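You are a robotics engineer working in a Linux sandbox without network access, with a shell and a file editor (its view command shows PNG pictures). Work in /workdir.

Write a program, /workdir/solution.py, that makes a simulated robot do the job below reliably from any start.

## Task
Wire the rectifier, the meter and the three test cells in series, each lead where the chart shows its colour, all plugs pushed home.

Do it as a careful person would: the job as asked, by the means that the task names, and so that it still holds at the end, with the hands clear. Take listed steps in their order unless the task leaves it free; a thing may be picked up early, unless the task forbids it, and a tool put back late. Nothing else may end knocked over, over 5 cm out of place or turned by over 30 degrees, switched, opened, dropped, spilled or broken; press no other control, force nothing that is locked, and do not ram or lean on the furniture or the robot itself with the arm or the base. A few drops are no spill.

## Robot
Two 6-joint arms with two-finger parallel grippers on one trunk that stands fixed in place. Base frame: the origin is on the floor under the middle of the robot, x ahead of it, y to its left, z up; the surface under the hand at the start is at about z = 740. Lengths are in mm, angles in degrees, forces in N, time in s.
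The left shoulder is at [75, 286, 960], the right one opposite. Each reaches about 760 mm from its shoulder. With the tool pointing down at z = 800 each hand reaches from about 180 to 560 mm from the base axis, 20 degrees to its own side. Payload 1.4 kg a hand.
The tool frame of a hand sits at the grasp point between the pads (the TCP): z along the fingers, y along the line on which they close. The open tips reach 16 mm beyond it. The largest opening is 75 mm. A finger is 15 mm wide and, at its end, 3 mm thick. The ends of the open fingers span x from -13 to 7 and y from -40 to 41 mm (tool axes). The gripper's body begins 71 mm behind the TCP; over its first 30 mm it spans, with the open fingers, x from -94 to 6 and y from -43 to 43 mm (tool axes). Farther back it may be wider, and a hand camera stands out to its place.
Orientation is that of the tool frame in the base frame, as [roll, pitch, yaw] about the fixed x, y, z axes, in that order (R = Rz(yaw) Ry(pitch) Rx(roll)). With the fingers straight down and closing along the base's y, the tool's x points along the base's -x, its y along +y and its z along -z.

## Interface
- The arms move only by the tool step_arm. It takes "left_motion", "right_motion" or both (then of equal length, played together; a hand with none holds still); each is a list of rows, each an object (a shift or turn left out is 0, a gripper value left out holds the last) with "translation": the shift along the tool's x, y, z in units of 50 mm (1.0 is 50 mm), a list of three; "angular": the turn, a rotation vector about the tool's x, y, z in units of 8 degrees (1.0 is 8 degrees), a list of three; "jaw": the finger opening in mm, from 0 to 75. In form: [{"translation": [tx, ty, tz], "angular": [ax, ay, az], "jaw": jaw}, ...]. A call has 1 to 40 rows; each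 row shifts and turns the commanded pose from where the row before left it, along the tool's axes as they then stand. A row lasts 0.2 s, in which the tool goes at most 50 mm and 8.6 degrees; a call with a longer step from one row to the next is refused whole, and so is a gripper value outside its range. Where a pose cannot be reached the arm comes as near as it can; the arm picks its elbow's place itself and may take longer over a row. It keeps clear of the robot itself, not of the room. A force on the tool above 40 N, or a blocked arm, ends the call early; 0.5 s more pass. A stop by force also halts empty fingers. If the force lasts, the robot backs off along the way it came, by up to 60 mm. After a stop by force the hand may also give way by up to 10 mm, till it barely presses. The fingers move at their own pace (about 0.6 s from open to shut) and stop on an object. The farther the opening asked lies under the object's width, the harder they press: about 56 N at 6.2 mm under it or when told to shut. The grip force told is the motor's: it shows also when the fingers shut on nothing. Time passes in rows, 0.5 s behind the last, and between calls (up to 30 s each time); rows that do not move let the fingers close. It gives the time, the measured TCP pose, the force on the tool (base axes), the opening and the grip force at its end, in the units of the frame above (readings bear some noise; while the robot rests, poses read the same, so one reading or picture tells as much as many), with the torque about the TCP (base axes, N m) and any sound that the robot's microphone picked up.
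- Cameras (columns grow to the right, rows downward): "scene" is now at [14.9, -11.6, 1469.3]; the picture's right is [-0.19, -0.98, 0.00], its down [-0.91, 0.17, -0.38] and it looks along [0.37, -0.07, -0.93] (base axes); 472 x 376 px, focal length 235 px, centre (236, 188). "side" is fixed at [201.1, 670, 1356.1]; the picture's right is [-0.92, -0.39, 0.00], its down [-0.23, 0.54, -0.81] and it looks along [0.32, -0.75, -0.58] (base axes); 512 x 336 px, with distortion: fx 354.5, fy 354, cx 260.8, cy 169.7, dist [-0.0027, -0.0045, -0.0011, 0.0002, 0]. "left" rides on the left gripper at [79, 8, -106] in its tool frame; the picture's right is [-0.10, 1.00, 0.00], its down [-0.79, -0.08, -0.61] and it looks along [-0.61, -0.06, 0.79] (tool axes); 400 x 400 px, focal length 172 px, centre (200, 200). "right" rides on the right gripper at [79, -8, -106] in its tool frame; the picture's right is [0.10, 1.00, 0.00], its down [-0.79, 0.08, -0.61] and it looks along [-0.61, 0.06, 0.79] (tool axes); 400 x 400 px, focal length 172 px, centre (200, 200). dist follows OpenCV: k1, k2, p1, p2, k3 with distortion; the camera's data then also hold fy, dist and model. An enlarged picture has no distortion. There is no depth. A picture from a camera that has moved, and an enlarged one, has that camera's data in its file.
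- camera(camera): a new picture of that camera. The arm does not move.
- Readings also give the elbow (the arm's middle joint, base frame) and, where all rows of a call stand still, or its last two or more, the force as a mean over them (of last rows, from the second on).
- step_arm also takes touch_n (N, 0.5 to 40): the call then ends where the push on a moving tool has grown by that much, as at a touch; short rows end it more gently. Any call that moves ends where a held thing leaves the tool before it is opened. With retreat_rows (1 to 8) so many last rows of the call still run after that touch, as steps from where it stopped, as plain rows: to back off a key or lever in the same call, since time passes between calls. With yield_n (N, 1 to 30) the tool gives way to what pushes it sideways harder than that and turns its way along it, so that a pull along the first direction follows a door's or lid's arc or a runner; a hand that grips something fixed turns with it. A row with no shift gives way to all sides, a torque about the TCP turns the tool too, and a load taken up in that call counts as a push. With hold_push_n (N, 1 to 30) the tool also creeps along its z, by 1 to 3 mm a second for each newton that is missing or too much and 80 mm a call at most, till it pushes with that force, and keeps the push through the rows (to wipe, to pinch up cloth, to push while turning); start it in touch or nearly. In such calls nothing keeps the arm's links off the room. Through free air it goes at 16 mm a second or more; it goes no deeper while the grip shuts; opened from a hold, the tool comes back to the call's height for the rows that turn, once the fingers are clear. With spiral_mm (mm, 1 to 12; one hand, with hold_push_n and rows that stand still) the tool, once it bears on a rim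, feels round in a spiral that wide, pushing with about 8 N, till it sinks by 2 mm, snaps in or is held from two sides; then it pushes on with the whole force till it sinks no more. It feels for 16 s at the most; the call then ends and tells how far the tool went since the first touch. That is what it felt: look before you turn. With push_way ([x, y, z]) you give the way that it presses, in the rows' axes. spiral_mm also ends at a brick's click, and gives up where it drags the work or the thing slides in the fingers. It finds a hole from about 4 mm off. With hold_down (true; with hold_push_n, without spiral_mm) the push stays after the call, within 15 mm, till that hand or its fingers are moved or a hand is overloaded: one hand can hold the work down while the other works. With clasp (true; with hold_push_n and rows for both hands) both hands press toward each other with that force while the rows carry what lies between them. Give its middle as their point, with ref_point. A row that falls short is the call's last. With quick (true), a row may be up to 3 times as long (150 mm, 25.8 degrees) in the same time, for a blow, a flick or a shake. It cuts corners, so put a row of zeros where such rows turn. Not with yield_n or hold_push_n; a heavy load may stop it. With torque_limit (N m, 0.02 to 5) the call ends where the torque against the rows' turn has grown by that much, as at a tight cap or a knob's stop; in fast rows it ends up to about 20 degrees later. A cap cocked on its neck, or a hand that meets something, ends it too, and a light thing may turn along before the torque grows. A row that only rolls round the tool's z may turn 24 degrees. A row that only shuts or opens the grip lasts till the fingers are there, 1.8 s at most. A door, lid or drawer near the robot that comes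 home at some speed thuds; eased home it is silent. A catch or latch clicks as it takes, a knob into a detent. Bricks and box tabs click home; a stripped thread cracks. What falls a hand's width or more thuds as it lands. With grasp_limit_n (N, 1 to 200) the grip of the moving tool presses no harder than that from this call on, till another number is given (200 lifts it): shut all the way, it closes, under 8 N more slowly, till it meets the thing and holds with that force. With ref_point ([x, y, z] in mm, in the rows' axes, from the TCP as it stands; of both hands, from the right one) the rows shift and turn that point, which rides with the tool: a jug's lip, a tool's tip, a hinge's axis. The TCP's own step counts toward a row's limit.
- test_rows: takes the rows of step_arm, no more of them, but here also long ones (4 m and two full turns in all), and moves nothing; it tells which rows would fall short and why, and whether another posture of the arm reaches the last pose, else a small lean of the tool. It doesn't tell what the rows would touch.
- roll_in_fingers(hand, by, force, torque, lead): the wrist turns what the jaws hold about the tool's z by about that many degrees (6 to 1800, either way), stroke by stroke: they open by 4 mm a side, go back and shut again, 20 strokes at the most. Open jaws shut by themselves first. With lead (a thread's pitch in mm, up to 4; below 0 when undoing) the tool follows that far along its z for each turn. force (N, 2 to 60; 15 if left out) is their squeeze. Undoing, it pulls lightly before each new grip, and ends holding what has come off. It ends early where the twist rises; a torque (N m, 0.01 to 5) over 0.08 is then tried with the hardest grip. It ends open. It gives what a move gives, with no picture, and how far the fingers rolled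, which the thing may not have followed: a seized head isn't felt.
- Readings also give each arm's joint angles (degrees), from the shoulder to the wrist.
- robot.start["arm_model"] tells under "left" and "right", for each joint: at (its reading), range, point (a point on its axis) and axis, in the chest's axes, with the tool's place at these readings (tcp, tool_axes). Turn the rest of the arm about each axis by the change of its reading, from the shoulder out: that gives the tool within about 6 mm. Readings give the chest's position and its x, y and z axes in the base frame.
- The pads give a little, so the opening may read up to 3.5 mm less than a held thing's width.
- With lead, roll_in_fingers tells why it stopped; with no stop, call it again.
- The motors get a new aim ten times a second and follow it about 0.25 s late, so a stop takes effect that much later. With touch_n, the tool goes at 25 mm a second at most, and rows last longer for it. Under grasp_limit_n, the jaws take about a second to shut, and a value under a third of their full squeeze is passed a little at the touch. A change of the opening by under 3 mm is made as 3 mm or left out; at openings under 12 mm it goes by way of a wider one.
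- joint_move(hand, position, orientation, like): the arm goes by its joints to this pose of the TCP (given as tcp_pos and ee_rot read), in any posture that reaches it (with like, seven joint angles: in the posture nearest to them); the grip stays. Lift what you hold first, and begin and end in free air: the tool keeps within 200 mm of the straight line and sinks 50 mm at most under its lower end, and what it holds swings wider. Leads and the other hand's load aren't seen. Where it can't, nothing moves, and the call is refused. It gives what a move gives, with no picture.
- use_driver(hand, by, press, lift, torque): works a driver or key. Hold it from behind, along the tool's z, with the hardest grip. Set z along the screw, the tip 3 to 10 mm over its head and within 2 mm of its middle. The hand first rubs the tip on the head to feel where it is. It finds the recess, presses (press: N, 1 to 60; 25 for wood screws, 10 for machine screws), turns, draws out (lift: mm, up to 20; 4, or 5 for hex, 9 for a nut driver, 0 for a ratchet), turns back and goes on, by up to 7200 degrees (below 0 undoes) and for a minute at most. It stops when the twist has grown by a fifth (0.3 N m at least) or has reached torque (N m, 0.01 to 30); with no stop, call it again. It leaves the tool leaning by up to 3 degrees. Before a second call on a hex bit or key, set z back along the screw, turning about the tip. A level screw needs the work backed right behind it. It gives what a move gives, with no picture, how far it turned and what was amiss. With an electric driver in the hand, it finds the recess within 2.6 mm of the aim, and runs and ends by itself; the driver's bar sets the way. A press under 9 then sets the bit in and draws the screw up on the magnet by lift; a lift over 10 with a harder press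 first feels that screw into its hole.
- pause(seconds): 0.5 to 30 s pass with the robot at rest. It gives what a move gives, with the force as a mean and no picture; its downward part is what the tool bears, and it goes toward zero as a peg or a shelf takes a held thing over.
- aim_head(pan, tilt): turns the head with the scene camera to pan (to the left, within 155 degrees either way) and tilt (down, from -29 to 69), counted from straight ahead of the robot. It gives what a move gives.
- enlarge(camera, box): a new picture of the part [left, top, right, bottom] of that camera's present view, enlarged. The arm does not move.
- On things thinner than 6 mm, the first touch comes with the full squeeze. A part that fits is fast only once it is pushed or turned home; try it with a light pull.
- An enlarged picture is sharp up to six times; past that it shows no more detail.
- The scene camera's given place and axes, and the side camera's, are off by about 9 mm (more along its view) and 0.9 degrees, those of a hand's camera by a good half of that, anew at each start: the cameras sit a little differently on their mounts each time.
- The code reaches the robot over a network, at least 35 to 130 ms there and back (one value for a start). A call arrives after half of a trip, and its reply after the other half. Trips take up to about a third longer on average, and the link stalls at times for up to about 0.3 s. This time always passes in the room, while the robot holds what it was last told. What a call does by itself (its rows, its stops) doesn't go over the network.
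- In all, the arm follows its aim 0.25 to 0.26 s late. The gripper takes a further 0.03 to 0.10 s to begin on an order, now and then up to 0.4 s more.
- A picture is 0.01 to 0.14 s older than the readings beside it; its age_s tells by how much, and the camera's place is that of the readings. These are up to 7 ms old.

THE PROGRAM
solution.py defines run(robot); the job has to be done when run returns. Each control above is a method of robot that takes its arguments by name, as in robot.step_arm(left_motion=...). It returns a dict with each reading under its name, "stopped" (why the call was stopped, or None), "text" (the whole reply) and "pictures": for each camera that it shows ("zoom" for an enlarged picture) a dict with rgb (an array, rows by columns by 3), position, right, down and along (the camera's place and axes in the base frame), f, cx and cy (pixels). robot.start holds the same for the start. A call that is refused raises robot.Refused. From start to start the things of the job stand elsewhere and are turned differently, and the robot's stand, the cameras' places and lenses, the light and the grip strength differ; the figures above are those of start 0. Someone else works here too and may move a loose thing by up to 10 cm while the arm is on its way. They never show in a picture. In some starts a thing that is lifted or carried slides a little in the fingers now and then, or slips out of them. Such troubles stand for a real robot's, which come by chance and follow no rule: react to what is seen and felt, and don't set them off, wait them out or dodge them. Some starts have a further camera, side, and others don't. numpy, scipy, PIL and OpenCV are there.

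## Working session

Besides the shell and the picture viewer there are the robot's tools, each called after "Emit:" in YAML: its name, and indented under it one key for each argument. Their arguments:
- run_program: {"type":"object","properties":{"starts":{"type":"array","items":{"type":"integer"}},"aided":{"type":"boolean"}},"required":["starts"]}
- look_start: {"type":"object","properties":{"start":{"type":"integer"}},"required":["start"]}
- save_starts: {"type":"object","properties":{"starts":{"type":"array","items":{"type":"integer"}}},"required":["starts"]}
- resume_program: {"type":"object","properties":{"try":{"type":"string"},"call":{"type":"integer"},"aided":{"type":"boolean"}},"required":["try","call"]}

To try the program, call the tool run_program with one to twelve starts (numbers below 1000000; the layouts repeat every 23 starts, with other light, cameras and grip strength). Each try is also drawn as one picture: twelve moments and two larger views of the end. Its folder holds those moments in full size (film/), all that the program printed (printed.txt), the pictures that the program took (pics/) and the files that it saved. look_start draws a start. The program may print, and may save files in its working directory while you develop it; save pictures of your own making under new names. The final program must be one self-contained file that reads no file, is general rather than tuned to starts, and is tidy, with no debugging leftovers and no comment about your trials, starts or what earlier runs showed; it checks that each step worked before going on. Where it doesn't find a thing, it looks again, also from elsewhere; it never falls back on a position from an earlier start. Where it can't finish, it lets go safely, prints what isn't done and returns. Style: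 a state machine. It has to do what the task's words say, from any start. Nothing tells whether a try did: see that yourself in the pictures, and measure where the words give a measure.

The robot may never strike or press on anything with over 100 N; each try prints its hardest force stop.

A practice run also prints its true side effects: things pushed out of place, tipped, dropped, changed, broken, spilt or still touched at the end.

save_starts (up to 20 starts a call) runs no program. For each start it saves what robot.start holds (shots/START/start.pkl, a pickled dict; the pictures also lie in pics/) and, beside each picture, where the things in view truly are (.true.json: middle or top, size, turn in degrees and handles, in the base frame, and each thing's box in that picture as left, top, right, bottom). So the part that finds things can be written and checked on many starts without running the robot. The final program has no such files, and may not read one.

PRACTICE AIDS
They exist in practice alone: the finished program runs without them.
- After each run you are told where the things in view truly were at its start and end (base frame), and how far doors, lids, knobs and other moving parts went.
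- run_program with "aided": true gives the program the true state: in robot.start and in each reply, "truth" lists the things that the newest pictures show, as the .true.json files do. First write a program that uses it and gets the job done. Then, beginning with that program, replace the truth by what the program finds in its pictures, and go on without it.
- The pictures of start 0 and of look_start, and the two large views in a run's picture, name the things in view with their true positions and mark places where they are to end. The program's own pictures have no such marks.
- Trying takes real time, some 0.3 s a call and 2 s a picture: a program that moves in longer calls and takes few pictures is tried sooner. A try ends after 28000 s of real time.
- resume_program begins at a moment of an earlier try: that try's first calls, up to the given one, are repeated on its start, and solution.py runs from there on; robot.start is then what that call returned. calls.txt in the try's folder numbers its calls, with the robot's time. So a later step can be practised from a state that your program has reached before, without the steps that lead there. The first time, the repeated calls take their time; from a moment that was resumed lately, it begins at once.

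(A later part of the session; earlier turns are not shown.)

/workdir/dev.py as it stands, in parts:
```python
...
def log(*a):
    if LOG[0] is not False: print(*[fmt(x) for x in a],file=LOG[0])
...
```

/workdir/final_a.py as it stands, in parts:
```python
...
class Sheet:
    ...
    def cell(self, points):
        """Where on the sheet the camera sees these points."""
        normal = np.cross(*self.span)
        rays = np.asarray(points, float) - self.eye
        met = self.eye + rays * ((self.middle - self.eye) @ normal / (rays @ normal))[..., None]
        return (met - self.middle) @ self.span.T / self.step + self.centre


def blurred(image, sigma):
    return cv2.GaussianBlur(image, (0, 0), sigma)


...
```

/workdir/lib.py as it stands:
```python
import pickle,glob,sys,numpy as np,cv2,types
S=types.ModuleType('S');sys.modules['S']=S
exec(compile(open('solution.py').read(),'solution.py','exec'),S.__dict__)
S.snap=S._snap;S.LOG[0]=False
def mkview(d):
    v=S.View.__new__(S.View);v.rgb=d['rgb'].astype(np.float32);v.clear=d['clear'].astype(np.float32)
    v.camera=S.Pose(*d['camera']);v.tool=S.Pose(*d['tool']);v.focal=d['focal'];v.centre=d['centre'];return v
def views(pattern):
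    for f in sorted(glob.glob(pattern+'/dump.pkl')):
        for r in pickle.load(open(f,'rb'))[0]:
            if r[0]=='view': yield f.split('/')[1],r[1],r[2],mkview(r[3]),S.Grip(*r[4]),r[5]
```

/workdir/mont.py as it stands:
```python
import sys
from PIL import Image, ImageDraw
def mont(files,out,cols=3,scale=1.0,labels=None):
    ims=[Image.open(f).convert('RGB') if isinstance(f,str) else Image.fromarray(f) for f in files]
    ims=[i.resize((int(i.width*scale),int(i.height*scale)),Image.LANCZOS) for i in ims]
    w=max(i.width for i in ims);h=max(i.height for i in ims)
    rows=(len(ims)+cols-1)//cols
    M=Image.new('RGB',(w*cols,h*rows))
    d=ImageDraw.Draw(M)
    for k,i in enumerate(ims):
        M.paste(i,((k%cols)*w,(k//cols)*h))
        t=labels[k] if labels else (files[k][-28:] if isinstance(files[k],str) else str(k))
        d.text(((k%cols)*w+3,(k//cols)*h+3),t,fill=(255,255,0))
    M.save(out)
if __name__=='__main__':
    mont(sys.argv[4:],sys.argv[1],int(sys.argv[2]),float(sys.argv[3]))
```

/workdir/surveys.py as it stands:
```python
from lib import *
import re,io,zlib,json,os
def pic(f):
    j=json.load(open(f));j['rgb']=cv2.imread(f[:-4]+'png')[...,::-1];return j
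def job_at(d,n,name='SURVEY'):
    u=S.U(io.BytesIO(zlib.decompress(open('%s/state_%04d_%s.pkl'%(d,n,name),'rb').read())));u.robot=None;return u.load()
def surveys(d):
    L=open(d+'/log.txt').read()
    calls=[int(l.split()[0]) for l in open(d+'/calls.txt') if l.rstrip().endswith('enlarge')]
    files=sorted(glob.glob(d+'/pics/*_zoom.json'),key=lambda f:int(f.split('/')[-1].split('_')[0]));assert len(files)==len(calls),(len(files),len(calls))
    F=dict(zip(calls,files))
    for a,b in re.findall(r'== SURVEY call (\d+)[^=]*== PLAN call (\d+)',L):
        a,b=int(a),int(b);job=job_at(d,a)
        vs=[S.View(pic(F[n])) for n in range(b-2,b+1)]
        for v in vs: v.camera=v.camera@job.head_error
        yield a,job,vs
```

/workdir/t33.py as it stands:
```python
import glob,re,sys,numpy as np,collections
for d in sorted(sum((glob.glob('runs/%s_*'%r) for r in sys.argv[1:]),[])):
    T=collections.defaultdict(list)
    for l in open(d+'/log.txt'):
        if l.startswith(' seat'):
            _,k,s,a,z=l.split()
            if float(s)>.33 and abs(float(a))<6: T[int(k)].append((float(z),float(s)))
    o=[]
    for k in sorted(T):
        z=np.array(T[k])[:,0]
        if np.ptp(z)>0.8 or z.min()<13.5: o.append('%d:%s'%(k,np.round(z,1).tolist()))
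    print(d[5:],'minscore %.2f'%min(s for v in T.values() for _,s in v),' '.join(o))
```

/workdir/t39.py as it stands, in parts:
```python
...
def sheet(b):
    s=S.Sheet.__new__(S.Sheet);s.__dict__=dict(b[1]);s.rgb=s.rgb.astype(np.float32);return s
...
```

Emit:
run_program:
  starts: [116,139,162,124,125,126,127,128,129,130,131,132]
  aided: true

```text
start 116: the program ran to its end; ended at 1150 s after 753 calls; force stops 0; side effects: none; picture: runs/037_start116/film.png
truly, at the start (base frame, mm): red lead middle [348.0, 6.0, 743.0]; red plug middle [438.0, 2.0, 746.0], turned -119.0 degrees; red plug middle [399.0, -68.0, 746.0], turned -119.0 degrees; yellow lead middle [351.0, 142.0, 743.0]; yellow plug middle [440.0, 152.0, 746.0], turned -110.0 degrees; yellow plug middle [412.0, 76.0, 746.0], turned -110.0 degrees; green lead middle [271.0, -402.0, 743.0]; green plug middle [322.0, -329.0, 746.0], turned -61.0 degrees; green plug middle [361.0, -399.0, 746.0], turned -62.0 degrees; blue lead middle [307.0, -232.0, 743.0]; blue plug middle [389.0, -196.0, 746.0], turned -93.0 degrees; blue plug middle [385.0, -276.0, 746.0], turned -93.0 degrees; black lead middle [185.0, -68.0, 620.0]; black plug middle [253.0, -425.0, 746.0], turned -131.0 degrees; black plug middle [291.0, 266.0, 746.0], turned -61.0 degrees
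truly, at the end (base frame, mm): red lead middle [404.0, 114.0, 765.0]; red plug middle [480.0, 165.0, 780.0], turned -90.0 degrees; red plug middle [480.0, 60.0, 780.0], turned -91.0 degrees; yellow lead middle [403.0, -55.0, 769.0]; yellow plug middle [480.0, 0.0, 780.0], turned -90.0 degrees; yellow plug middle [480.0, -110.0, 780.0], turned -90.0 degrees; green lead middle [401.0, -211.0, 769.0]; green plug middle [480.0, -170.0, 780.0], turned -90.0 degrees; green plug middle [480.0, -250.0, 780.0], turned -90.0 degrees; blue lead middle [401.0, -350.0, 768.0]; blue plug middle [480.0, -310.0, 780.0], turned -90.0 degrees; blue plug middle [480.0, -390.0, 780.0], turned -90.0 degrees; black lead middle [373.0, -122.0, 750.0]; black plug middle [480.0, -450.0, 780.0], turned -90.0 degrees; black plug middle [480.0, 235.0, 780.0], turned -90.0 degrees
All plugs are home, as the chart shows them.

start 139: the program ran to its end; ended at 900 s after 588 calls; force stops 0; side effects: none; picture: runs/037_start139/film.png
truly, at the start (base frame, mm): red lead middle [348.0, 6.0, 743.0]; red plug middle [438.0, 2.0, 746.0], turned -119.0 degrees; red plug middle [399.0, -68.0, 746.0], turned -119.0 degrees; yellow lead middle [351.0, 142.0, 743.0]; yellow plug middle [440.0, 152.0, 746.0], turned -110.0 degrees; yellow plug middle [412.0, 76.0, 746.0], turned -110.0 degrees; green lead middle [271.0, -402.0, 743.0]; green plug middle [322.0, -329.0, 746.0], turned -61.0 degrees; green plug middle [361.0, -399.0, 746.0], turned -62.0 degrees; blue lead middle [307.0, -232.0, 743.0]; blue plug middle [389.0, -196.0, 746.0], turned -93.0 degrees; blue plug middle [385.0, -276.0, 746.0], turned -93.0 degrees; black lead middle [185.0, -68.0, 620.0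]; black plug middle [253.0, -425.0, 746.0], turned -131.0 degrees; black plug middle [291.0, 266.0, 746.0], turned -61.0 degrees
truly, at the end (base frame, mm): red lead middle [403.0, 113.0, 770.0]; red plug middle [480.0, 165.0, 780.0], turned -90.0 degrees; red plug middle [480.0, 60.0, 780.0], turned -90.0 degrees; yellow lead middle [404.0, -54.0, 766.0]; yellow plug middle [480.0, 0.0, 780.0], turned -90.0 degrees; yellow plug middle [480.0, -110.0, 780.0], turned -90.0 degrees; green lead middle [401.0, -210.0, 770.0]; green plug middle [480.0, -170.0, 780.0], turned -90.0 degrees; green plug middle [480.0, -250.0, 780.0], turned -90.0 degrees; blue lead middle [402.0, -347.0, 766.0]; blue plug middle [480.0, -310.0, 780.0], turned -90.0 degrees; blue plug middle [480.0, -390.0, 780.0], turned -91.0 degrees; black lead middle [321.0, -123.0, 751.0]; black plug middle [480.0, -450.0, 780.0], turned -90.0 degrees; black plug middle [480.0, 235.0, 780.0], turned -90.0 degrees
All plugs are home, as the chart shows them.

start 162: the program ran to its end; ended at 1032 s after 658 calls; force stops 0; side effects: none; picture: runs/037_start162/film.png
truly, at the start (base frame, mm): red lead middle [348.0, 6.0, 743.0]; red plug middle [438.0, 2.0, 746.0], turned -119.0 degrees; red plug middle [399.0, -68.0, 746.0], turned -119.0 degrees; yellow lead middle [351.0, 142.0, 743.0]; yellow plug middle [440.0, 152.0, 746.0], turned -110.0 degrees; yellow plug middle [412.0, 76.0, 746.0], turned -110.0 degrees; green lead middle [271.0, -402.0, 743.0]; green plug middle [322.0, -329.0, 746.0], turned -61.0 degrees; green plug middle [361.0, -399.0, 746.0], turned -62.0 degrees; blue lead middle [307.0, -232.0, 743.0]; blue plug middle [389.0, -196.0,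 746.0], turned -93.0 degrees; blue plug middle [385.0, -276.0, 746.0], turned -93.0 degrees; black lead middle [185.0, -68.0, 620.0]; black plug middle [253.0, -425.0, 746.0], turned -131.0 degrees; black plug middle [291.0, 266.0, 746.0], turned -61.0 degrees
truly, at the end (base frame, mm): red lead middle [403.0, 113.0, 770.0]; red plug middle [480.0, 165.0, 780.0], turned -90.0 degrees; red plug middle [480.0, 60.0, 780.0], turned -90.0 degrees; yellow lead middle [404.0, -54.0, 767.0]; yellow plug middle [480.0, 0.0, 780.0], turned -90.0 degrees; yellow plug middle [480.0, -110.0, 780.0], turned -90.0 degrees; green lead middle [402.0, -210.0, 767.0]; green plug middle [480.0, -170.0, 780.0], turned -90.0 degrees; green plug middle [480.0, -250.0, 780.0], turned -90.0 degrees; blue lead middle [402.0, -347.0, 766.0]; blue plug middle [480.0, -310.0, 780.0], turned -90.0 degrees; blue plug middle [480.0, -390.0, 780.0], turned -90.0 degrees; black lead middle [329.0, -131.0, 752.0]; black plug middle [480.0, -450.0, 780.0], turned -90.0 degrees; black plug middle [480.0, 235.0, 780.0], turned -87.0 degrees
All plugs are home, as the chart shows them.

start 124: the program ran to its end; ended at 1098 s after 687 calls; force stops 0; side effects: none; picture: runs/037_start124/film.png
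truly, at the start (base frame, mm): red lead middle [419.0, 21.0, 743.0]; red plug middle [500.0, 54.0, 746.0], turned -92.0 degrees; red plug middle [498.0, -26.0, 746.0], turned -92.0 degrees; yellow lead middle [396.0, 284.0, 743.0]; yellow plug middle [485.0, 295.0, 746.0], turned -110.0 degrees; yellow plug middle [458.0, 219.0, 746.0], turned -110.0 degrees; green lead middle [391.0, -215.0, 743.0]; green plug middle [474.0, -184.0, 746.0], turned -97.0 degrees; green plug middle [465.0, -264.0, 746.0], turned -97.0 degrees; blue lead middle [314.0, -72.0, 743.0]; blue plug middle [379.0, -15.0, 746.0], turned -79.0 degrees; blue plug middle [404.0, -90.0, 746.0], turned -76.0 degrees; black lead middle [278.0, -7.0, 714.0]; black plug middle [478.0, -337.0, 746.0], turned -85.0 degrees; black plug middle [378.0, 367.0, 746.0], turned -72.0 degrees
truly, at the end (base frame, mm): red lead middle [454.0, 215.0, 765.0]; red plug middle [530.0, 265.0, 780.0], turned -91.0 degrees; red plug middle [530.0, 160.0, 780.0], turned -90.0 degrees; yellow lead middle [454.0, 45.0, 769.0]; yellow plug middle [530.0, 100.0, 780.0], turned -90.0 degrees; yellow plug middle [530.0, -10.0, 780.0], turned -90.0 degrees; green lead middle [451.0, -110.0, 770.0]; green plug middle [530.0, -70.0, 780.0], turned -90.0 degrees; green plug middle [530.0, -150.0, 780.0], turned -90.0 degrees; blue lead middle [452.0, -247.0, 765.0]; blue plug middle [530.0, -210.0, 780.0], turned -90.0 degrees; blue plug middle [530.0, -290.0, 780.0], turned -90.0 degrees; black lead middle [344.0, -3.0, 750.0]; black plug middle [530.0, -350.0, 780.0], turned -90.0 degrees; black plug middle [530.0, 335.0, 780.0], turned -90.0 degrees
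All plugs are home, as the chart shows them.

start 125: the program ran to its end; ended at 1086 s after 668 calls; force stops 0; side effects: none; picture: runs/037_start125/film.png
truly, at the start (base frame, mm): red lead middle [400.0, 28.0, 743.0]; red plug middle [489.0, 34.0, 746.0], turned -113.0 degrees; red plug middle [458.0, -40.0, 746.0], turned -113.0 degrees; yellow lead middle [366.0, 156.0, 743.0]; yellow plug middle [433.0, 215.0, 746.0], turned -75.0 degrees; yellow plug middle [453.0, 138.0, 746.0], turned -75.0 degrees; green lead middle [296.0, -360.0, 743.0]; green plug middle [345.0, -285.0, 746.0], turned -60.0 degrees; green plug middle [385.0, -354.0, 746.0], turned -60.0 degrees; blue lead middle [390.0, -121.0, 743.0]; blue plug middle [473.0, -88.0, 746.0], turned -95.0 degrees; blue plug middle [466.0, -168.0, 746.0], turned -95.0 degrees; black lead middle [303.0, -77.0, 742.0]; black plug middle [411.0, -448.0, 746.0], turned -96.0 degrees; black plug middle [489.0, 263.0, 746.0], turned -96.0 degrees
truly, at the end (base frame, mm): red lead middle [455.0, 159.0, 765.0]; red plug middle [530.0, 215.0, 780.0], turned -90.0 degrees; red plug middle [530.0, 110.0, 780.0], turned -90.0 degrees; yellow lead middle [453.0, -5.0, 770.0]; yellow plug middle [530.0, 50.0, 780.0], turned -90.0 degrees; yellow plug middle [530.0, -60.0, 780.0], turned -89.0 degrees; green lead middle [451.0, -161.0, 770.0]; green plug middle [530.0, -120.0, 780.0], turned -90.0 degrees; green plug middle [530.0, -200.0, 780.0], turned -90.0 degrees; blue lead middle [452.0, -300.0, 768.0]; blue plug middle [530.0, -260.0, 780.0], turned -90.0 degrees; blue plug middle [530.0, -340.0, 780.0], turned -90.0 degrees; black lead middle [351.0, -69.0, 749.0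]; black plug middle [530.0, -400.0, 780.0], turned -90.0 degrees; black plug middle [530.0, 285.0, 780.0], turned -90.0 degrees
All plugs are home, as the chart shows them.

start 126: the program ran to its end; ended at 976 s after 647 calls; force stops 0; side effects: none; picture: runs/037_start126/film.png
truly, at the start (base frame, mm): red lead middle [337.0, 125.0, 743.0]; red plug middle [426.0, 113.0, 746.0], turned -125.0 degrees; red plug middle [381.0, 47.0, 746.0], turned -125.0 degrees; yellow lead middle [370.0, 245.0, 743.0]; yellow plug middle [450.0, 284.0, 746.0], turned -90.0 degrees; yellow plug middle [450.0, 204.0, 746.0], turned -90.0 degrees; green lead middle [298.0, -215.0, 743.0]; green plug middle [387.0, -226.0, 746.0], turned -124.0 degrees; green plug middle [342.0, -292.0, 746.0], turned -124.0 degrees; blue lead middle [331.0, -112.0, 743.0]; blue plug middle [412.0, -73.0, 746.0], turned -91.0 degrees; blue plug middle [411.0, -153.0, 746.0], turned -91.0 degrees; black lead middle [239.0, 0.0, 622.0]; black plug middle [301.0, -359.0, 746.0], turned -136.0 degrees; black plug middle [353.0, 327.0, 746.0], turned -61.0 degrees
truly, at the end (base frame, mm): red lead middle [454.0, 210.0, 766.0]; red plug middle [530.0, 265.0, 780.0], turned -89.0 degrees; red plug middle [530.0, 160.0, 780.0], turned -90.0 degrees; yellow lead middle [454.0, 45.0, 769.0]; yellow plug middle [530.0, 100.0, 780.0], turned -90.0 degrees; yellow plug middle [530.0, -10.0, 780.0], turned -90.0 degrees; green lead middle [451.0, -111.0, 769.0]; green plug middle [530.0, -70.0, 780.0], turned -90.0 degrees; green plug middle [530.0, -150.0, 780.0], turned -90.0 degrees; blue lead middle [452.0, -252.0, 766.0]; blue plug middle [530.0, -210.0, 780.0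], turned -89.0 degrees; blue plug middle [530.0, -290.0, 780.0], turned -90.0 degrees; black lead middle [357.0, -4.0, 752.0]; black plug middle [530.0, -350.0, 780.0], turned -90.0 degrees; black plug middle [530.0, 335.0, 780.0], turned -90.0 degrees
All plugs are home, as the chart shows them.

start 127: the program ran to its end; ended at 965 s after 657 calls; force stops 0; side effects: none; picture: runs/037_start127/film.png
truly, at the start (base frame, mm): red lead middle [334.0, -40.0, 743.0]; red plug middle [421.0, -19.0, 746.0], turned -103.0 degrees; red plug middle [403.0, -97.0, 746.0], turned -103.0 degrees; yellow lead middle [278.0, 114.0, 743.0]; yellow plug middle [360.0, 147.0, 746.0], turned -94.0 degrees; yellow plug middle [354.0, 68.0, 746.0], turned -94.0 degrees; green lead middle [243.0, -409.0, 743.0]; green plug middle [326.0, -380.0, 746.0], turned -96.0 degrees; green plug middle [319.0, -459.0, 746.0], turned -97.0 degrees; blue lead middle [259.0, -233.0, 743.0]; blue plug middle [336.0, -187.0, 746.0], turned -86.0 degrees; blue plug middle [342.0, -267.0, 746.0], turned -86.0 degrees; black lead middle [202.0, -151.0, 639.0]; black plug middle [318.0, -487.0, 746.0], turned -112.0 degrees; black plug middle [301.0, 196.0, 746.0], turned -59.0 degrees
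truly, at the end (base frame, mm): red lead middle [404.0, 60.0, 766.0]; red plug middle [480.0, 115.0, 780.0], turned -90.0 degrees; red plug middle [480.0, 10.0, 780.0], turned -90.0 degrees; yellow lead middle [403.0, -105.0, 770.0]; yellow plug middle [480.0, -50.0, 780.0], turned -90.0 degrees; yellow plug middle [480.0, -160.0, 780.0], turned -90.0 degrees; green lead middle [402.0, -260.0, 769.0]; green plug middle [480.0, -220.0, 780.0], turned -90.0 degrees; green plug middle [480.0, -300.0, 780.0], turned -90.0 degrees; blue lead middle [402.0, -398.0, 765.0]; blue plug middle [480.0, -360.0, 780.0], turned -90.0 degrees; blue plug middle [480.0, -440.0, 780.0], turned -91.0 degrees; black lead middle [318.0, -172.0, 752.0]; black plug middle [480.0, -500.0, 780.0], turned -90.0 degrees; black plug middle [480.0, 185.0, 780.0], turned -90.0 degrees
All plugs are home, as the chart shows them.

start 128: the program ran to its end; ended at 1129 s after 683 calls; force stops 0; side effects: none; picture: runs/037_start128/film.png
truly, at the start (base frame, mm): red lead middle [384.0, -9.0, 743.0]; red plug middle [430.0, 67.0, 746.0], turned -58.0 degrees; red plug middle [473.0, -1.0, 746.0], turned -58.0 degrees; yellow lead middle [353.0, 234.0, 743.0]; yellow plug middle [441.0, 226.0, 746.0], turned -122.0 degrees; yellow plug middle [400.0, 158.0, 746.0], turned -122.0 degrees; green lead middle [330.0, -295.0, 743.0]; green plug middle [408.0, -250.0, 746.0], turned -86.0 degrees; green plug middle [413.0, -330.0, 746.0], turned -86.0 degrees; blue lead middle [304.0, -110.0, 743.0]; blue plug middle [392.0, -97.0, 746.0], turned -108.0 degrees; blue plug middle [368.0, -173.0, 746.0], turned -107.0 degrees; black lead middle [290.0, -29.0, 740.0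]; black plug middle [394.0, -402.0, 746.0], turned -97.0 degrees; black plug middle [482.0, 307.0, 746.0], turned -97.0 degrees
truly, at the end (base frame, mm): red lead middle [454.0, 161.0, 767.0]; red plug middle [530.0, 215.0, 780.0], turned -89.0 degrees; red plug middle [530.0, 110.0, 780.0], turned -90.0 degrees; yellow lead middle [453.0, -5.0, 770.0]; yellow plug middle [530.0, 50.0, 780.0], turned -90.0 degrees; yellow plug middle [530.0, -60.0, 780.0], turned -90.0 degrees; green lead middle [451.0, -160.0, 769.0]; green plug middle [530.0, -120.0, 780.0], turned -90.0 degrees; green plug middle [530.0, -200.0, 780.0], turned -90.0 degrees; blue lead middle [452.0, -298.0, 765.0]; blue plug middle [530.0, -260.0, 780.0], turned -90.0 degrees; blue plug middle [530.0, -340.0, 780.0], turned -90.0 degrees; black lead middle [374.0, -78.0, 749.0]; black plug middle [530.0, -400.0, 780.0], turned -90.0 degrees; black plug middle [530.0, 285.0, 780.0], turned -90.0 degrees
All plugs are home, as the chart shows them.

start 129: the program ran to its end; ended at 997 s after 646 calls; force stops 0; side effects: none; picture: runs/037_start129/film.png
truly, at the start (base frame, mm): red lead middle [319.0, -51.0, 743.0]; red plug middle [397.0, -8.0, 746.0], turned -88.0 degrees; red plug middle [401.0, -88.0, 746.0], turned -88.0 degrees; yellow lead middle [375.0, 106.0, 743.0]; yellow plug middle [464.0, 106.0, 746.0], turned -116.0 degrees; yellow plug middle [429.0, 34.0, 746.0], turned -116.0 degrees; green lead middle [399.0, -409.0, 743.0]; green plug middle [450.0, -335.0, 746.0], turned -61.0 degrees; green plug middle [488.0, -405.0, 746.0], turned -61.0 degrees; blue lead middle [344.0, -162.0, 743.0]; blue plug middle [434.0, -162.0, 746.0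], turned -117.0 degrees; blue plug middle [398.0, -233.0, 746.0], turned -116.0 degrees; black lead middle [281.0, -136.0, 725.0]; black plug middle [484.0, -466.0, 746.0], turned -81.0 degrees; black plug middle [373.0, 237.0, 746.0], turned -80.0 degrees
truly, at the end (base frame, mm): red lead middle [454.0, 111.0, 766.0]; red plug middle [530.0, 165.0, 780.0], turned -90.0 degrees; red plug middle [530.0, 60.0, 780.0], turned -90.0 degrees; yellow lead middle [453.0, -56.0, 770.0]; yellow plug middle [530.0, 0.0, 780.0], turned -89.0 degrees; yellow plug middle [530.0, -110.0, 780.0], turned -90.0 degrees; green lead middle [451.0, -210.0, 770.0]; green plug middle [530.0, -170.0, 780.0], turned -90.0 degrees; green plug middle [530.0, -250.0, 780.0], turned -90.0 degrees; blue lead middle [452.0, -350.0, 767.0]; blue plug middle [530.0, -310.0, 780.0], turned -90.0 degrees; blue plug middle [530.0, -390.0, 780.0], turned -90.0 degrees; black lead middle [348.0, -116.0, 750.0]; black plug middle [530.0, -450.0, 780.0], turned -90.0 degrees; black plug middle [530.0, 235.0, 780.0], turned -90.0 degrees
All plugs are home, as the chart shows them.

start 130: the program ran to its end; ended at 988 s after 621 calls; force stops 0; side effects: none; picture: runs/037_start130/film.png
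truly, at the start (base frame, mm): red lead middle [311.0, 2.0, 743.0]; red plug middle [358.0, 78.0, 746.0], turned -58.0 degrees; red plug middle [401.0, 11.0, 746.0], turned -58.0 degrees; yellow lead middle [415.0, 73.0, 743.0]; yellow plug middle [495.0, 113.0, 746.0], turned -90.0 degrees; yellow plug middle [496.0, 33.0, 746.0], turned -90.0 degrees; green lead middle [406.0, -341.0, 743.0]; green plug middle [492.0, -316.0, 746.0], turned -100.0 degrees; green plug middle [478.0, -395.0, 746.0], turned -100.0 degrees; blue lead middle [348.0, -192.0, 743.0]; blue plug middle [405.0, -123.0, 746.0], turned -67.0 degrees; blue plug middle [437.0, -197.0, 746.0], turned -66.0 degrees; black lead middle [246.0, -67.0, 640.0]; black plug middle [376.0, -398.0, 746.0], turned -112.0 degrees; black plug middle [343.0, 271.0, 746.0], turned -69.0 degrees
truly, at the end (base frame, mm): red lead middle [453.0, 162.0, 769.0]; red plug middle [530.0, 215.0, 780.0], turned -90.0 degrees; red plug middle [530.0, 110.0, 780.0], turned -90.0 degrees; yellow lead middle [454.0, -7.0, 767.0]; yellow plug middle [530.0, 50.0, 780.0], turned -90.0 degrees; yellow plug middle [530.0, -60.0, 780.0], turned -90.0 degrees; green lead middle [451.0, -160.0, 770.0]; green plug middle [530.0, -120.0, 780.0], turned -90.0 degrees; green plug middle [530.0, -200.0, 780.0], turned -90.0 degrees; blue lead middle [452.0, -300.0, 768.0]; blue plug middle [530.0, -260.0, 780.0], turned -90.0 degrees; blue plug middle [530.0, -340.0, 780.0], turned -90.0 degrees; black lead middle [346.0, -51.0, 752.0]; black plug middle [530.0, -400.0, 780.0], turned -90.0 degrees; black plug middle [530.0, 285.0, 780.0], turned -90.0 degrees
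All plugs are home, as the chart shows them.

start 131: the program ran to its end; ended at 1095 s after 775 calls; force stops 0; side effects: none; picture: runs/037_start131/film.png
truly, at the start (base frame, mm): red lead middle [369.0, 33.0, 743.0]; red plug middle [444.0, 81.0, 746.0], turned -84.0 degrees; red plug middle [453.0, 2.0, 746.0], turned -84.0 degrees; yellow lead middle [411.0, 282.0, 743.0]; yellow plug middle [498.0, 319.0, 746.0], turned -101.0 degrees; yellow plug middle [482.0, 240.0, 746.0], turned -101.0 degrees; green lead middle [304.0, -232.0, 746.0]; green plug middle [387.0, -233.0, 746.0], turned -118.0 degrees; green plug middle [369.0, -290.0, 746.0], turned -107.0 degrees; blue lead middle [330.0, -131.0, 743.0]; blue plug middle [410.0, -92.0, 746.0], turned -90.0 degrees; blue plug middle [410.0, -172.0, 746.0], turned -90.0 degrees; black lead middle [292.0, -55.0, 741.0]; black plug middle [480.0, -392.0, 746.0], turned -83.0 degrees; black plug middle [395.0, 318.0, 746.0], turned -83.0 degrees
truly, at the end (base frame, mm): red lead middle [454.0, 161.0, 767.0]; red plug middle [530.0, 215.0, 780.0], turned -90.0 degrees; red plug middle [530.0, 110.0, 780.0], turned -90.0 degrees; yellow lead middle [454.0, -15.0, 770.0]; yellow plug middle [530.0, 50.0, 780.0], turned -90.0 degrees; yellow plug middle [530.0, -60.0, 780.0], turned -90.0 degrees; green lead middle [451.0, -160.0, 769.0]; green plug middle [530.0, -120.0, 780.0], turned -90.0 degrees; green plug middle [530.0, -200.0, 780.0], turned -90.0 degrees; blue lead middle [452.0, -299.0, 768.0]; blue plug middle [530.0, -260.0, 780.0], turned -91.0 degrees; blue plug middle [530.0, -340.0, 780.0], turned -90.0 degrees; black lead middle [347.0, -57.0, 749.0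]; black plug middle [530.0, -400.0, 780.0], turned -90.0 degrees; black plug middle [530.0, 285.0, 780.0], turned -90.0 degrees
All plugs are home, as the chart shows them.

start 132: the program ran to its end; ended at 1021 s after 632 calls; force stops 0; side effects: none; picture: runs/037_start132/film.png
truly, at the start (base frame, mm): red lead middle [380.0, -56.0, 743.0]; red plug middle [467.0, -35.0, 746.0], turned -103.0 degrees; red plug middle [449.0, -113.0, 746.0], turned -103.0 degrees; yellow lead middle [334.0, 97.0, 744.0]; yellow plug middle [400.0, 156.0, 746.0], turned -74.0 degrees; yellow plug middle [423.0, 82.0, 746.0], turned -75.0 degrees; green lead middle [395.0, -355.0, 743.0]; green plug middle [484.0, -347.0, 746.0], turned -111.0 degrees; green plug middle [455.0, -421.0, 746.0], turned -111.0 degrees; blue lead middle [345.0, -186.0, 743.0]; blue plug middle [432.0, -166.0, 746.0], turned -105.0 degrees; blue plug middle [413.0, -244.0, 746.0], turned -103.0 degrees; black lead middle [322.0, -162.0, 743.0]; black plug middle [465.0, -526.0, 746.0], turned -91.0 degrees; black plug middle [482.0, 189.0, 746.0], turned -91.0 degrees
truly, at the end (base frame, mm): red lead middle [454.0, 60.0, 766.0]; red plug middle [530.0, 115.0, 780.0], turned -90.0 degrees; red plug middle [530.0, 10.0, 780.0], turned -90.0 degrees; yellow lead middle [454.0, -105.0, 769.0]; yellow plug middle [530.0, -50.0, 780.0], turned -90.0 degrees; yellow plug middle [530.0, -160.0, 780.0], turned -90.0 degrees; green lead middle [451.0, -260.0, 770.0]; green plug middle [530.0, -220.0, 780.0], turned -90.0 degrees; green plug middle [530.0, -300.0, 780.0], turned -90.0 degrees; blue lead middle [452.0, -397.0, 767.0]; blue plug middle [530.0, -360.0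, 780.0], turned -90.0 degrees; blue plug middle [530.0, -440.0, 780.0], turned -91.0 degrees; black lead middle [356.0, -161.0, 749.0]; black plug middle [530.0, -500.0, 780.0], turned -90.0 degrees; black plug middle [530.0, 185.0, 780.0], turned -90.0 degrees
All plugs are home, as the chart shows them.
```

```bash
cd /workdir && cp -r src src_v037 && for d in runs/037_start*; do echo "$d $(grep -c '^plan' $d/log.txt) plans; $(grep -E '^(TROUBLE|Trace)' $d/log.txt | tr '\n' ';' | cut -c1-500)"; done; for s in 116 139 162; do grep -E "^(plan|TROUBLE|bench)" runs/037_start$s/log.txt | grep -E "black|TROUBLE" | grep -v "^bench" | cut -c1-160; echo; done; python3 t33.py 037 2>&1 | tail -12 | tr '\n' ' '
```

```text
runs/037_start116 14 plans; TROUBLE LINE_UP the black plug sits badly in the fingers;
runs/037_start124 12 plans; 
runs/037_start125 13 plans; TROUBLE PLAN no loose plug is both in sight and in reach;TROUBLE PICK the left hand does not hold a plug by its body (3.6 mm);TROUBLE PLAN no loose plug is both in sight and in reach;
runs/037_start126 12 plans; 
runs/037_start127 12 plans; 
runs/037_start128 12 plans; 
runs/037_start129 12 plans; 
runs/037_start130 13 plans; TROUBLE CARRY the left arm falls short of its way;
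runs/037_start131 12 plans; 
runs/037_start132 13 plans; 
runs/037_start139 12 plans; 
runs/037_start162 13 plans; TROUBLE LINE_UP the black plug sits badly in the fingers;
plan left black [ -30. -203.] 28 -> 0.00 0 rest 0 0 cost 6.25 tilt 38.00 skew 40 jaw 30.00
plan right black [ 658. -241.] -42 -> 685.00 9 rest 0 0 cost 6.93 tilt 38.00 skew -40 jaw 30.00
TROUBLE LINE_UP the black plug sits badly in the fingers
plan right black [694. -96.] -3 -> 685.00 9 rest 0 0 cost 0.00 tilt 38.00 skew 0 jaw 30.00

plan left black [ -30. -203.] 30 -> 0.00 0 rest 0 0 cost 6.25 tilt 38.00 skew 40 jaw 30.00
plan right black [ 659. -242.] -42 -> 685.00 9 rest 0 0 cost 20.45 tilt 38.00 skew -40 jaw 30.00

plan left black [ -31. -202.] 28 -> 0.00 0 rest 0 0 cost 6.25 tilt 38.00 skew 40 jaw 30.00
plan right black [ 660. -240.] -42 -> 685.00 9 rest 0 0 cost 20.00 tilt 38.00 skew -40 jaw 30.00
TROUBLE LINE_UP the black plug sits badly in the fingers
plan right black [687. -96.] -8 -> 685.00 9 rest 0 0 cost 0.00 tilt 38.00 skew 0 jaw 30.00

037_start116 minscore 0.78  037_start124 minscore 0.70  037_start125 minscore 0.74 1:[18.1, 17.4, 17.2, 18.1, 18.1, 18.0, 18.1] 5:[17.6, 17.6, 17.6, 17.6, 17.6, 17.6, 16.9, 17.0, 18.3, 18.3, 18.3, 18.3] 6:[14.9, 14.8, 14.8, 14.8, 14.9, 14.8, 14.8, 14.1, 14.1, 15.3, 15.3, 15.3, 15.3] 7:[17.8, 17.8, 17.7, 17.7, 17.7, 17.1, 17.1, 18.5, 18.5, 18.5, 18.5] 8:[15.8, 15.7, 15.8, 15.8, 15.3, 15.3, 16.2, 16.2, 16.3, 16.2] 037_start126 minscore 0.76  037_start127 minscore 0.77  037_start128 minscore 0.80  037_start129 minscore 0.77  037_start130 minscore 0.74  037_start131 minscore 0.77  037_start132 minscore 0.78  037_start139 minscore 0.70  037_start162 minscore 0.77  
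```

```bash
cd /workdir && grep -E "^(plan|TROUBLE|bench|  test| lying)" runs/037_start125/log.txt | cut -c1-230 | tail -32; echo; grep -E -B12 -A3 "^TROUBLE" runs/037_start130/log.txt | cut -c1-260; grep -E "^(plan|TROUBLE)" runs/037_start130/log.txt | cut -c1-200 | grep -B2 -A2 TROUBLE
```

```text
bench unseen set() standing [] ('red', [323, -87], -22, 0.8) ('red', [250, -56], -22, np.float32(0.78)) ('yellow', [148, -92], 15, np.float32(0.55)) ('green', [572, -199], 30, 0.83) ('green', [641, -160], 30, 0.81) ('blue', [453, 
plan right blue [373. -72.] -4 -> 785.00 None rest 1 0.00 cost 2.11 tilt 38.00 skew 0 jaw 30.00
bench unseen set() standing [] ('red', [323, -88], -22, 0.8) ('red', [250, -56], -22, np.float32(0.77)) ('yellow', [148, -93], 15, np.float32(0.55)) ('green', [572, -199], 30, 0.83) ('green', [641, -160], 32, 0.81) ('blue', [785, 
plan right green [ 641. -160.] 32 -> 485.00 6 rest -1 0.00 cost 0.00 tilt 38.00 skew 0 jaw 30.00
bench unseen set() standing [] ('red', [324, -87], -22, 0.8) ('red', [250, -56], -22, 0.77) ('yellow', [148, -93], 16, np.float32(0.54)) ('green', [390, -86], 33, 0.8) ('blue', [785, -92], -3, 0.83) ('blue', [851, -100], 6, 0.82) 
plan right green [390. -86.] 33 -> 405.00 5 rest 0 0 cost 0.00 tilt 38.00 skew 0 jaw 30.00
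bench unseen set() standing [] ('red', [323, -88], -22, 0.8) ('red', [250, -56], -22, np.float32(0.77)) ('yellow', [148, -93], 16, np.float32(0.55)) ('blue', [785, -92], -3, 0.83) ('blue', [851, -100], 6, 0.82) ('black', [21, -56]
plan right blue [785. -92.] -3 -> 545.00 7 rest 1 0.00 cost 0.68 tilt 38.00 skew 0 jaw 30.00
bench unseen set() standing [] ('red', [323, -88], -22, 0.8) ('red', [250, -56], -22, np.float32(0.77)) ('yellow', [148, -93], 16, np.float32(0.55)) ('blue', [646, -77], -30, 0.83) ('black', [21, -56], -6, 0.87) ('black', [733, -1
plan right blue [646. -77.] -30 -> 625.00 8 rest 0 0 cost 0.00 tilt 38.00 skew 0 jaw 30.00
bench unseen set() standing [] ('red', [323, -88], -22, 0.8) ('red', [250, -56], -22, np.float32(0.77)) ('yellow', [148, -92], 15, np.float32(0.55)) ('black', [21, -56], -6, 0.87) ('black', [733, -134], -4, 0.87)
plan left red [250. -56.] -22 -> -115.00 None rest 1 0.00 cost 3.48 tilt 38.00 skew 12 jaw 30.00
bench unseen set() standing [] ('red', [-119, -92], -3, 0.62) ('red', [-51, -91], 6, np.float32(0.51)) ('yellow', [148, -92], 15, np.float32(0.54)) ('black', [21, -56], -6, 0.87) ('black', [733, -134], -4, 0.86)
plan left red [-51. -91.] 6 -> 175.00 2 rest -1 0.00 cost 20.53 tilt 38.00 skew 0 jaw 30.00
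bench unseen set() standing [] ('red', [76, -83], 22, np.float32(0.77)) ('yellow', [148, -93], 16, np.float32(0.53)) ('black', [21, -56], -6, 0.87) ('black', [733, -134], -6, 0.87)
plan left red [ 76. -83.] 22 -> 70.00 1 rest 0 0 cost 2.05 tilt 38.00 skew 0 jaw 30.00
bench unseen set() standing [] ('yellow', [148, -92], 15, np.float32(0.42)) ('black', [21, -56], -6, 0.87) ('black', [733, -134], -6, 0.86)
TROUBLE PLAN no loose plug is both in sight and in reach
bench unseen set() standing [] ('yellow', [148, -94], 15, np.float32(0.37)) ('black', [21, -57], -6, 0.87) ('black', [733, -134], -6, 0.86)
plan left yellow [148. -94.] 15 -> 345.00 None rest -1 20.00 cost 23.08 tilt 42.00 skew 0 jaw 30.00
TROUBLE PICK the left hand does not hold a plug by its body (3.6 mm)
bench unseen set() standing [] ('yellow', [147, -86], -160, np.float32(0.56)) ('black', [21, -57], -6, 0.87) ('black', [733, -135], -4, 0.86)
TROUBLE PLAN no loose plug is both in sight and in reach
bench unseen set() standing [] ('yellow', [148, -86], 21, np.float32(0.63)) ('yellow', [70, -113], 21, np.float32(0.34)) ('black', [22, -56], -6, 0.88) ('black', [733, -133], -6, 0.86)
 lying on yellow 3 {'red': np.int64(63), 'green': np.int64(0), 'blue': np.int64(0), 'black': np.int64(0)}
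plan left yellow [  70. -113.] 21 -> 235.00 3 rest 1 20.00 cost 19.81 tilt 42.00 skew 0 jaw 30.00
bench unseen set() standing [] ('yellow', [338, -109], -48, 0.85) ('black', [22, -56], -6, 0.87) ('black', [733, -133], -6, 0.86)
plan right yellow [ 338. -109.] -48 -> 345.00 4 rest 0 0 cost 1.59 tilt 38.00 skew 0 jaw 30.00
bench unseen set() standing [] ('black', [22, -56], -6, 0.87) ('black', [733, -133], -6, 0.86)
plan left black [ 22. -56.] -6 -> 0.00 0 rest 0 0 cost 0.00 tilt 38.00 skew 0 jaw 30.00
plan right black [ 733. -133.] -6 -> 685.00 9 rest 0 0 cost 0.00 tilt 38.00 skew 0 jaw 30.00
bench unseen set() standing []

  move left [434.9  427.4  774.65] err [ 1.   -1.01  0.31] [0.01 0.09 0.07] sag [-1.2   1.42 -1.81  1.04  0.56 -1.  ] w 30.00
  move left [434.9  427.4  761.65] err [ 0.14 -0.8  -0.69] [ 0.01 -0.11  0.07] sag [-1.27  1.42 -1.79  1.07  0.52 -1.1 ] w 30.00
 touch -1 above target [ 0.14 -0.8  -0.69] floor 744.65 force 1.00
  move left [434.9  427.4  758.65] err [ 0.13 -0.31  2.11] [-0.03 -0.02  0.15] sag [-1.27  1.42 -1.79  1.07  0.52 -1.1 ] w 30.00
 touch 2 above target [ 0.13 -0.31  2.11] floor 744.46 force 3.10
  move left [434.9  427.4  755.65] err [ 0.42 -0.81  4.91] [-0.09 -0.02  0.07] sag [-1.27  1.42 -1.79  1.07  0.52 -1.1 ] w 30.00
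 touch 5 above target [ 0.42 -0.81  4.91] floor 744.26 force 6.20
  move left [435.33 426.59 760.86] err [ 0.22 -0.99  0.07] [-0.16 -0.1  -0.08] sag [-1.27  1.42 -1.79  1.07  0.52 -1.1 ] w 30.00
 rest 0.37 force 0.30
 grip Grip(colour='yellow', tip=array([-24.73,   0.  ,  33.74]), tilt=np.float64(37.88339735030283)) 9.60
== CARRY call 515 real 1181 sim 809 snap 80
TEXT right_elbow: [107.9, -341.0, 1220.0] / left joints allow a turn about the tool's z of: [0.0, -80.0] / chest position: [-0.0, 0.1, 960.1] / chest axes: [[1.0, 0.0, -0.0001], [0.0, 1.0, 0.0], [0.0001, 0.0, 1.0]] / head pan, tilt: [-8.1, 56.0]
TROUBLE CARRY the left arm falls short of its way
== RECOVER call 516 real 1189 sim 814 snap 80
  move left [ 437.04    7.3  1069.67] err [-3.13  0.32 -7.71] [ 0.43 -0.03 -0.29] sag [-1.27  1.42 -1.79  1.07  0.52 -1.1 ] w 9.60
  rebase left [-0.39  1.08 -3.45  1.9  -0.52 -0.22]
plan left red [ 80. -82.] 32 -> 70.00 1 rest 0 0 cost 0.00 tilt 38.00 skew 0 jaw 30.00
plan left yellow [-142.  -93.] -2 -> 235.00 3 rest 1 20.00 cost 6.27 tilt 38.00 skew 0 jaw 30.00
TROUBLE CARRY the left arm falls short of its way
plan right yellow [ 338. -104.] 16 -> 345.00 4 rest -1 20.00 cost 5.13 tilt 38.00 skew 0 jaw 30.00
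plan left yellow [ 245. -104.] 38 -> 235.00 3 rest 0 0 cost 0.00 tilt 38.00 skew 0 jaw 30.00
```

```bash
cd /workdir && python3 mont.py v/a.png 2 0.6 $(ls runs/037_start125/s*_bench.jpg | tail -10)
```

```text
(no output)
```

View /workdir/v/a.png

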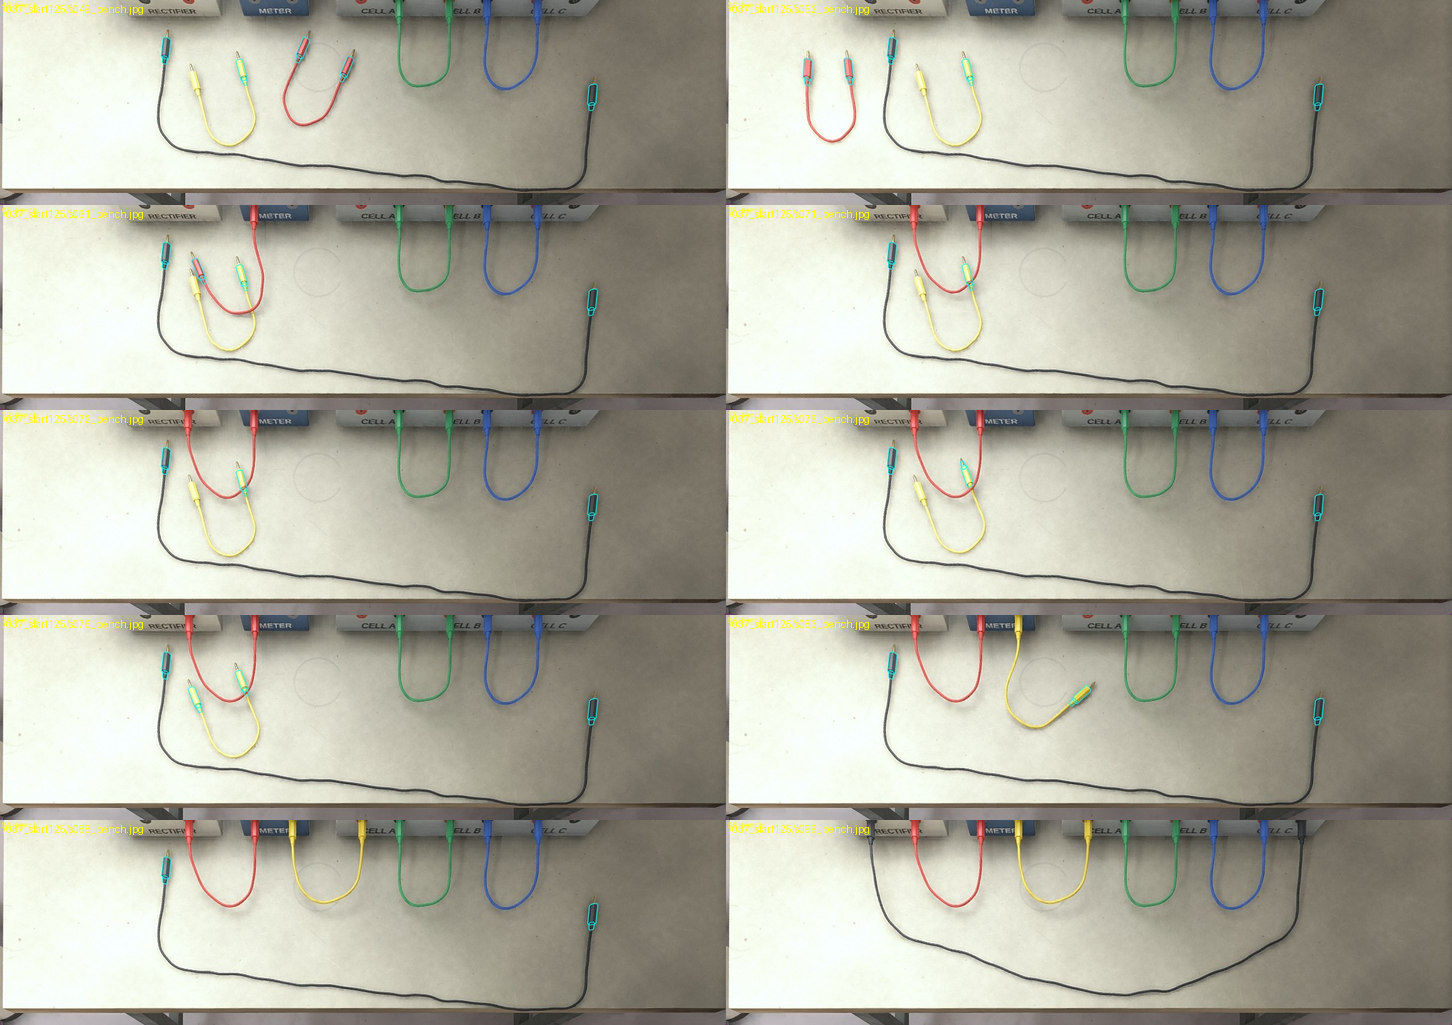

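```bash
cd /workdir && cat t39.py; grep -l "labelled.pkl" t*.py; cat t38.py t37.py | head -50
```

```text
from lib import *
B=pickle.load(open('labelled.pkl','rb'))
def sheet(b):
    s=S.Sheet.__new__(S.Sheet);s.__dict__=dict(b[1]);s.rgb=s.rgb.astype(np.float32);return s
if __name__=='__main__':
    R={c:[] for c in S.COLOURS+('bg',)}
    for b in B:
        if not b[0].endswith('_0'): continue
        s=sheet(b);lg=np.log(S.blurred(s.rgb,.7)+8)
        for c,ts in b[3].items():
            for cen,yaw in ts:
                p=S.Plug(c,cen,yaw);x,y=np.int32(s.cell(cen));w=lg[y-12:y+13,x-12:x+13].reshape(-1,3);bg=np.median(lg[y-40:y+40,x-40:x+40].reshape(-1,3),axis=0)
                dist=np.linalg.norm((w-w.mean(1,keepdims=True))-(bg-bg.mean()),axis=1) if c!='black' else -w.max(1)
                v=w[np.argsort(-dist)[:170]]
                R[c].append(np.median(np.c_[v[:,0]-v[:,1],v[:,2]-v[:,1],v.max(1)-bg.max()],axis=0));R['bg'].append([bg[0]-bg[1],bg[2]-bg[1],0])
    for c,v in R.items(): print(c,'R-G',np.percentile(v,[0,5,50,95,100],axis=0)[:,0],'B-G',np.percentile(v,[0,5,50,95,100],axis=0)[:,1],'L',np.percentile(v,[0,50,100],axis=0)[:,2])
t38.py
t39.py
# labelled bench set: first survey of each run + later ones, with the plugs that have not been moved
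from surveys import *
out=[]
for d in sorted(glob.glob('runs/02[489]_*')):
    truth=pickle.load(open(d+'/dump.pkl','rb'))[2]
    L=open(d+'/log.txt').read();keep=0
    T={c:[(np.array(t['centre']),t['yaw']+90) for t in truth if t['name']==c+' plug'] for c in S.COLOURS}
    for n,(a,job,vs) in enumerate(surveys(d)):
        before=L[:L.index('== SURVEY call %d '%a)]
        moved=set(re.findall(r'^plan \w+ (\w+)',before,re.M))
        if n not in (0,3,6) or (n and 'black' in moved): continue
        row=job.row;mid=row.point(np.mean(S.BENCH_ALONG),np.mean(S.BENCH_DEPTH),745.5)
        sh=S.Sheet(vs,mid,row.rightward,-row.inward,(np.ptp(S.BENCH_ALONG)+40,np.ptp(S.BENCH_DEPTH)+60),1.0)
        h,w=sh.clear.shape;al,dp=row.measure(sh.place(np.stack(np.meshgrid(np.arange(w),np.arange(h)),-1)))
        table=((al>-235)&(al<935)&(dp>-288)&(dp<-6)).astype(np.uint8)
        for k in getattr(job,'snapped',None) or getattr(job,'home',[]):
            e=sh.cell([row.point(S.SOCKET_SPACING[k],x) for x in (0,-40)]);cv2.line(table,*(tuple(np.int32(q)) for q in e),0,18)
        sh.rgb=sh.rgb.astype(np.float16)
        out.append((d[5:]+'_%d'%n,sh.__dict__,table,{c:T[c] for c in T if (n==0 or c=='black') and len(T[c])==2}))
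pickle.dump(out,open('labelled.pkl','wb'));print(len(out))
from surveys import *
def show(d,call,c):
    for a,job,vs in surveys(d):
        if a!=call: continue
        found={};s0=S.PlugFinder.search
        def search(self,allowed):
            r=s0(self,allowed);found[self.colour]=(r,self.stain);return r
        S.PlugFinder.search=search
        b=S.Bench(vs,job.row,job.wiring,job.snapped,set(),[]);S.PlugFinder.search=s0
        im=np.clip(b.sheet.rgb*1.4,0,255).astype(np.uint8).copy();o=[]
        for p in found[c][0][:4]:
            x,y=np.int32(b.sheet.cell(p.middle));pad=lambda i:cv2.resize(cv2.getRectSubPix(i,(70,90),(int(x),int(y))),None,fx=2.5,fy=2.5)
            t=pad(im);cv2.putText(t,'%.2f'%p.score,(2,14),0,.5,(255,255,0),1)
            o.append(np.vstack([t,pad(np.uint8(255*found[c][1]))[...,None].repeat(3,2)]))
            print(d,c,p.score,b.sheet.rgb[y-5:y+5,x-4:x+5].mean(axis=(0,1)),'bg',np.median(b.sheet.rgb[y-30:y+30,x-30:x+30],axis=(0,1)))
        return o
ims=show('runs/029_start81',301,'green')+show('runs/028_start74',174,'black')+show('runs/028_start63',74,'black')[2:]+show('runs/029_start81',126,'black')[1:2]
cv2.imwrite('v/a.png',np.hstack(ims)[...,::-1])
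```

```bash
cd /workdir && sed -i "s#runs/02\[489\]_\*')#runs/02[489]_*')+glob.glob('runs/03[17]_*')#" t38.py && python3 t38.py && cat > t44.py <<'EOF'
from t39 import *
rows=[]
for b in B:
    if not b[0].endswith('_0'): continue
    s=sheet(b);rgb=S.blurred(s.rgb,.7)
    for c,ts in b[3].items():
        if c!='yellow': continue
        for cen,yaw in ts:
            x,y=np.int32(s.cell(cen));w=rgb[y-12:y+13,x-12:x+13].reshape(-1,3);bg=np.median(rgb[y-40:y+40,x-40:x+40].reshape(-1,3),axis=0)
            yl=lambda v:np.log(np.minimum(v[...,0],v[...,1])+8)-np.log(v[...,2]+8)
            v=w[np.argsort(-yl(w))[:170]]
            rows.append((np.median(yl(v)),yl(bg),b[0],np.median(v,0),bg))
rows.sort(key=lambda r:r[0])
for r in rows[:12]: print('%.2f bg %.2f'%r[:2],*r[2:])
print(np.percentile([r[0] for r in rows],[10,50,90]),np.percentile([r[1] for r in rows],[0,10,50,90,100]))
for r in sorted(rows,key=lambda r:-r[1])[:4]: print('%.2f bg %.2f'%r[:2],*r[2:])
print('brightest table', sorted([(int(np.percentile(sheet(b).rgb.min(2)[b[2]>0],98)),b[0]) for b in B if b[0].endswith('_0')])[-10:])
EOF
python3 t44.py; python3 mont.py v/a.png 3 1 runs/037_start125/pics/$(ls runs/037_start125/pics | grep zoom.png | sort -n | sed -n 27p) $(ls runs/037_start125/s*_plug.jpg | tail -14 | head -8)
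```

```text
94
0.54 bg 0.08 037_start125_0 [242.94 240.13 124.37] [232.85 235.84 214.1 ]
0.63 bg 0.09 037_start125_0 [237.07 228.59 117.32] [226.26 227.71 206.09]
0.72 bg 0.05 029_start81_0 [227.14 197.77  89.11] [197.39 189.29 178.75]
0.81 bg 0.12 028_start63_0 [125.54 103.34  39.77] [91.31 85.74 75.54]
0.82 bg 0.10 028_start74_0 [230.05 196.52  77.72] [200.59 190.66 171.79]
0.82 bg 0.12 029_start85_0 [102.94  78.65  27.93] [93.54 84.92 74.51]
0.83 bg 0.06 029_start81_0 [225.12 192.12  70.35] [206.01 197.27 186.05]
0.83 bg 0.08 028_start72_0 [136.18 106.57  41.66] [99.56 88.77 81.1 ]
0.84 bg 0.09 028_start67_0 [198.86 158.34  57.89] [198.99 182.24 165.34]
0.85 bg 0.11 031_start90_0 [225.76 185.16  64.09] [215.71 196.88 175.93]
0.85 bg 0.10 031_start88_0 [85.49 70.47 21.57] [78.78 77.05 68.73]
0.86 bg 0.10 024_start50_0 [122.9   91.29  28.64] [110.96  98.37  88.71]
[0.86 1.01 1.14] [0.05 0.09 0.14 0.21 0.27]
1.13 bg 0.27 037_start139_0 [162.62 112.47  28.27] [118.93  94.73  70.11]
1.14 bg 0.24 024_start39_0 [131.93 102.89  24.9 ] [107.96  98.47  75.76]
1.11 bg 0.23 028_start70_0 [131.13 100.82  24.9 ] [103.46  92.91  71.91]
1.04 bg 0.22 029_start84_0 [133.07  97.16  28.64] [87.83 74.   57.74]
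brightest table [(205, '028_start74_0'), (206, '029_start81_0'), (210, '037_start127_0'), (212, '031_start94_0'), (214, '031_start90_0'), (215, '028_start75_0'), (218, '028_start67_0'), (224, '029_start78_0'), (239, '031_start96_0'), (247, '037_start125_0')]
```

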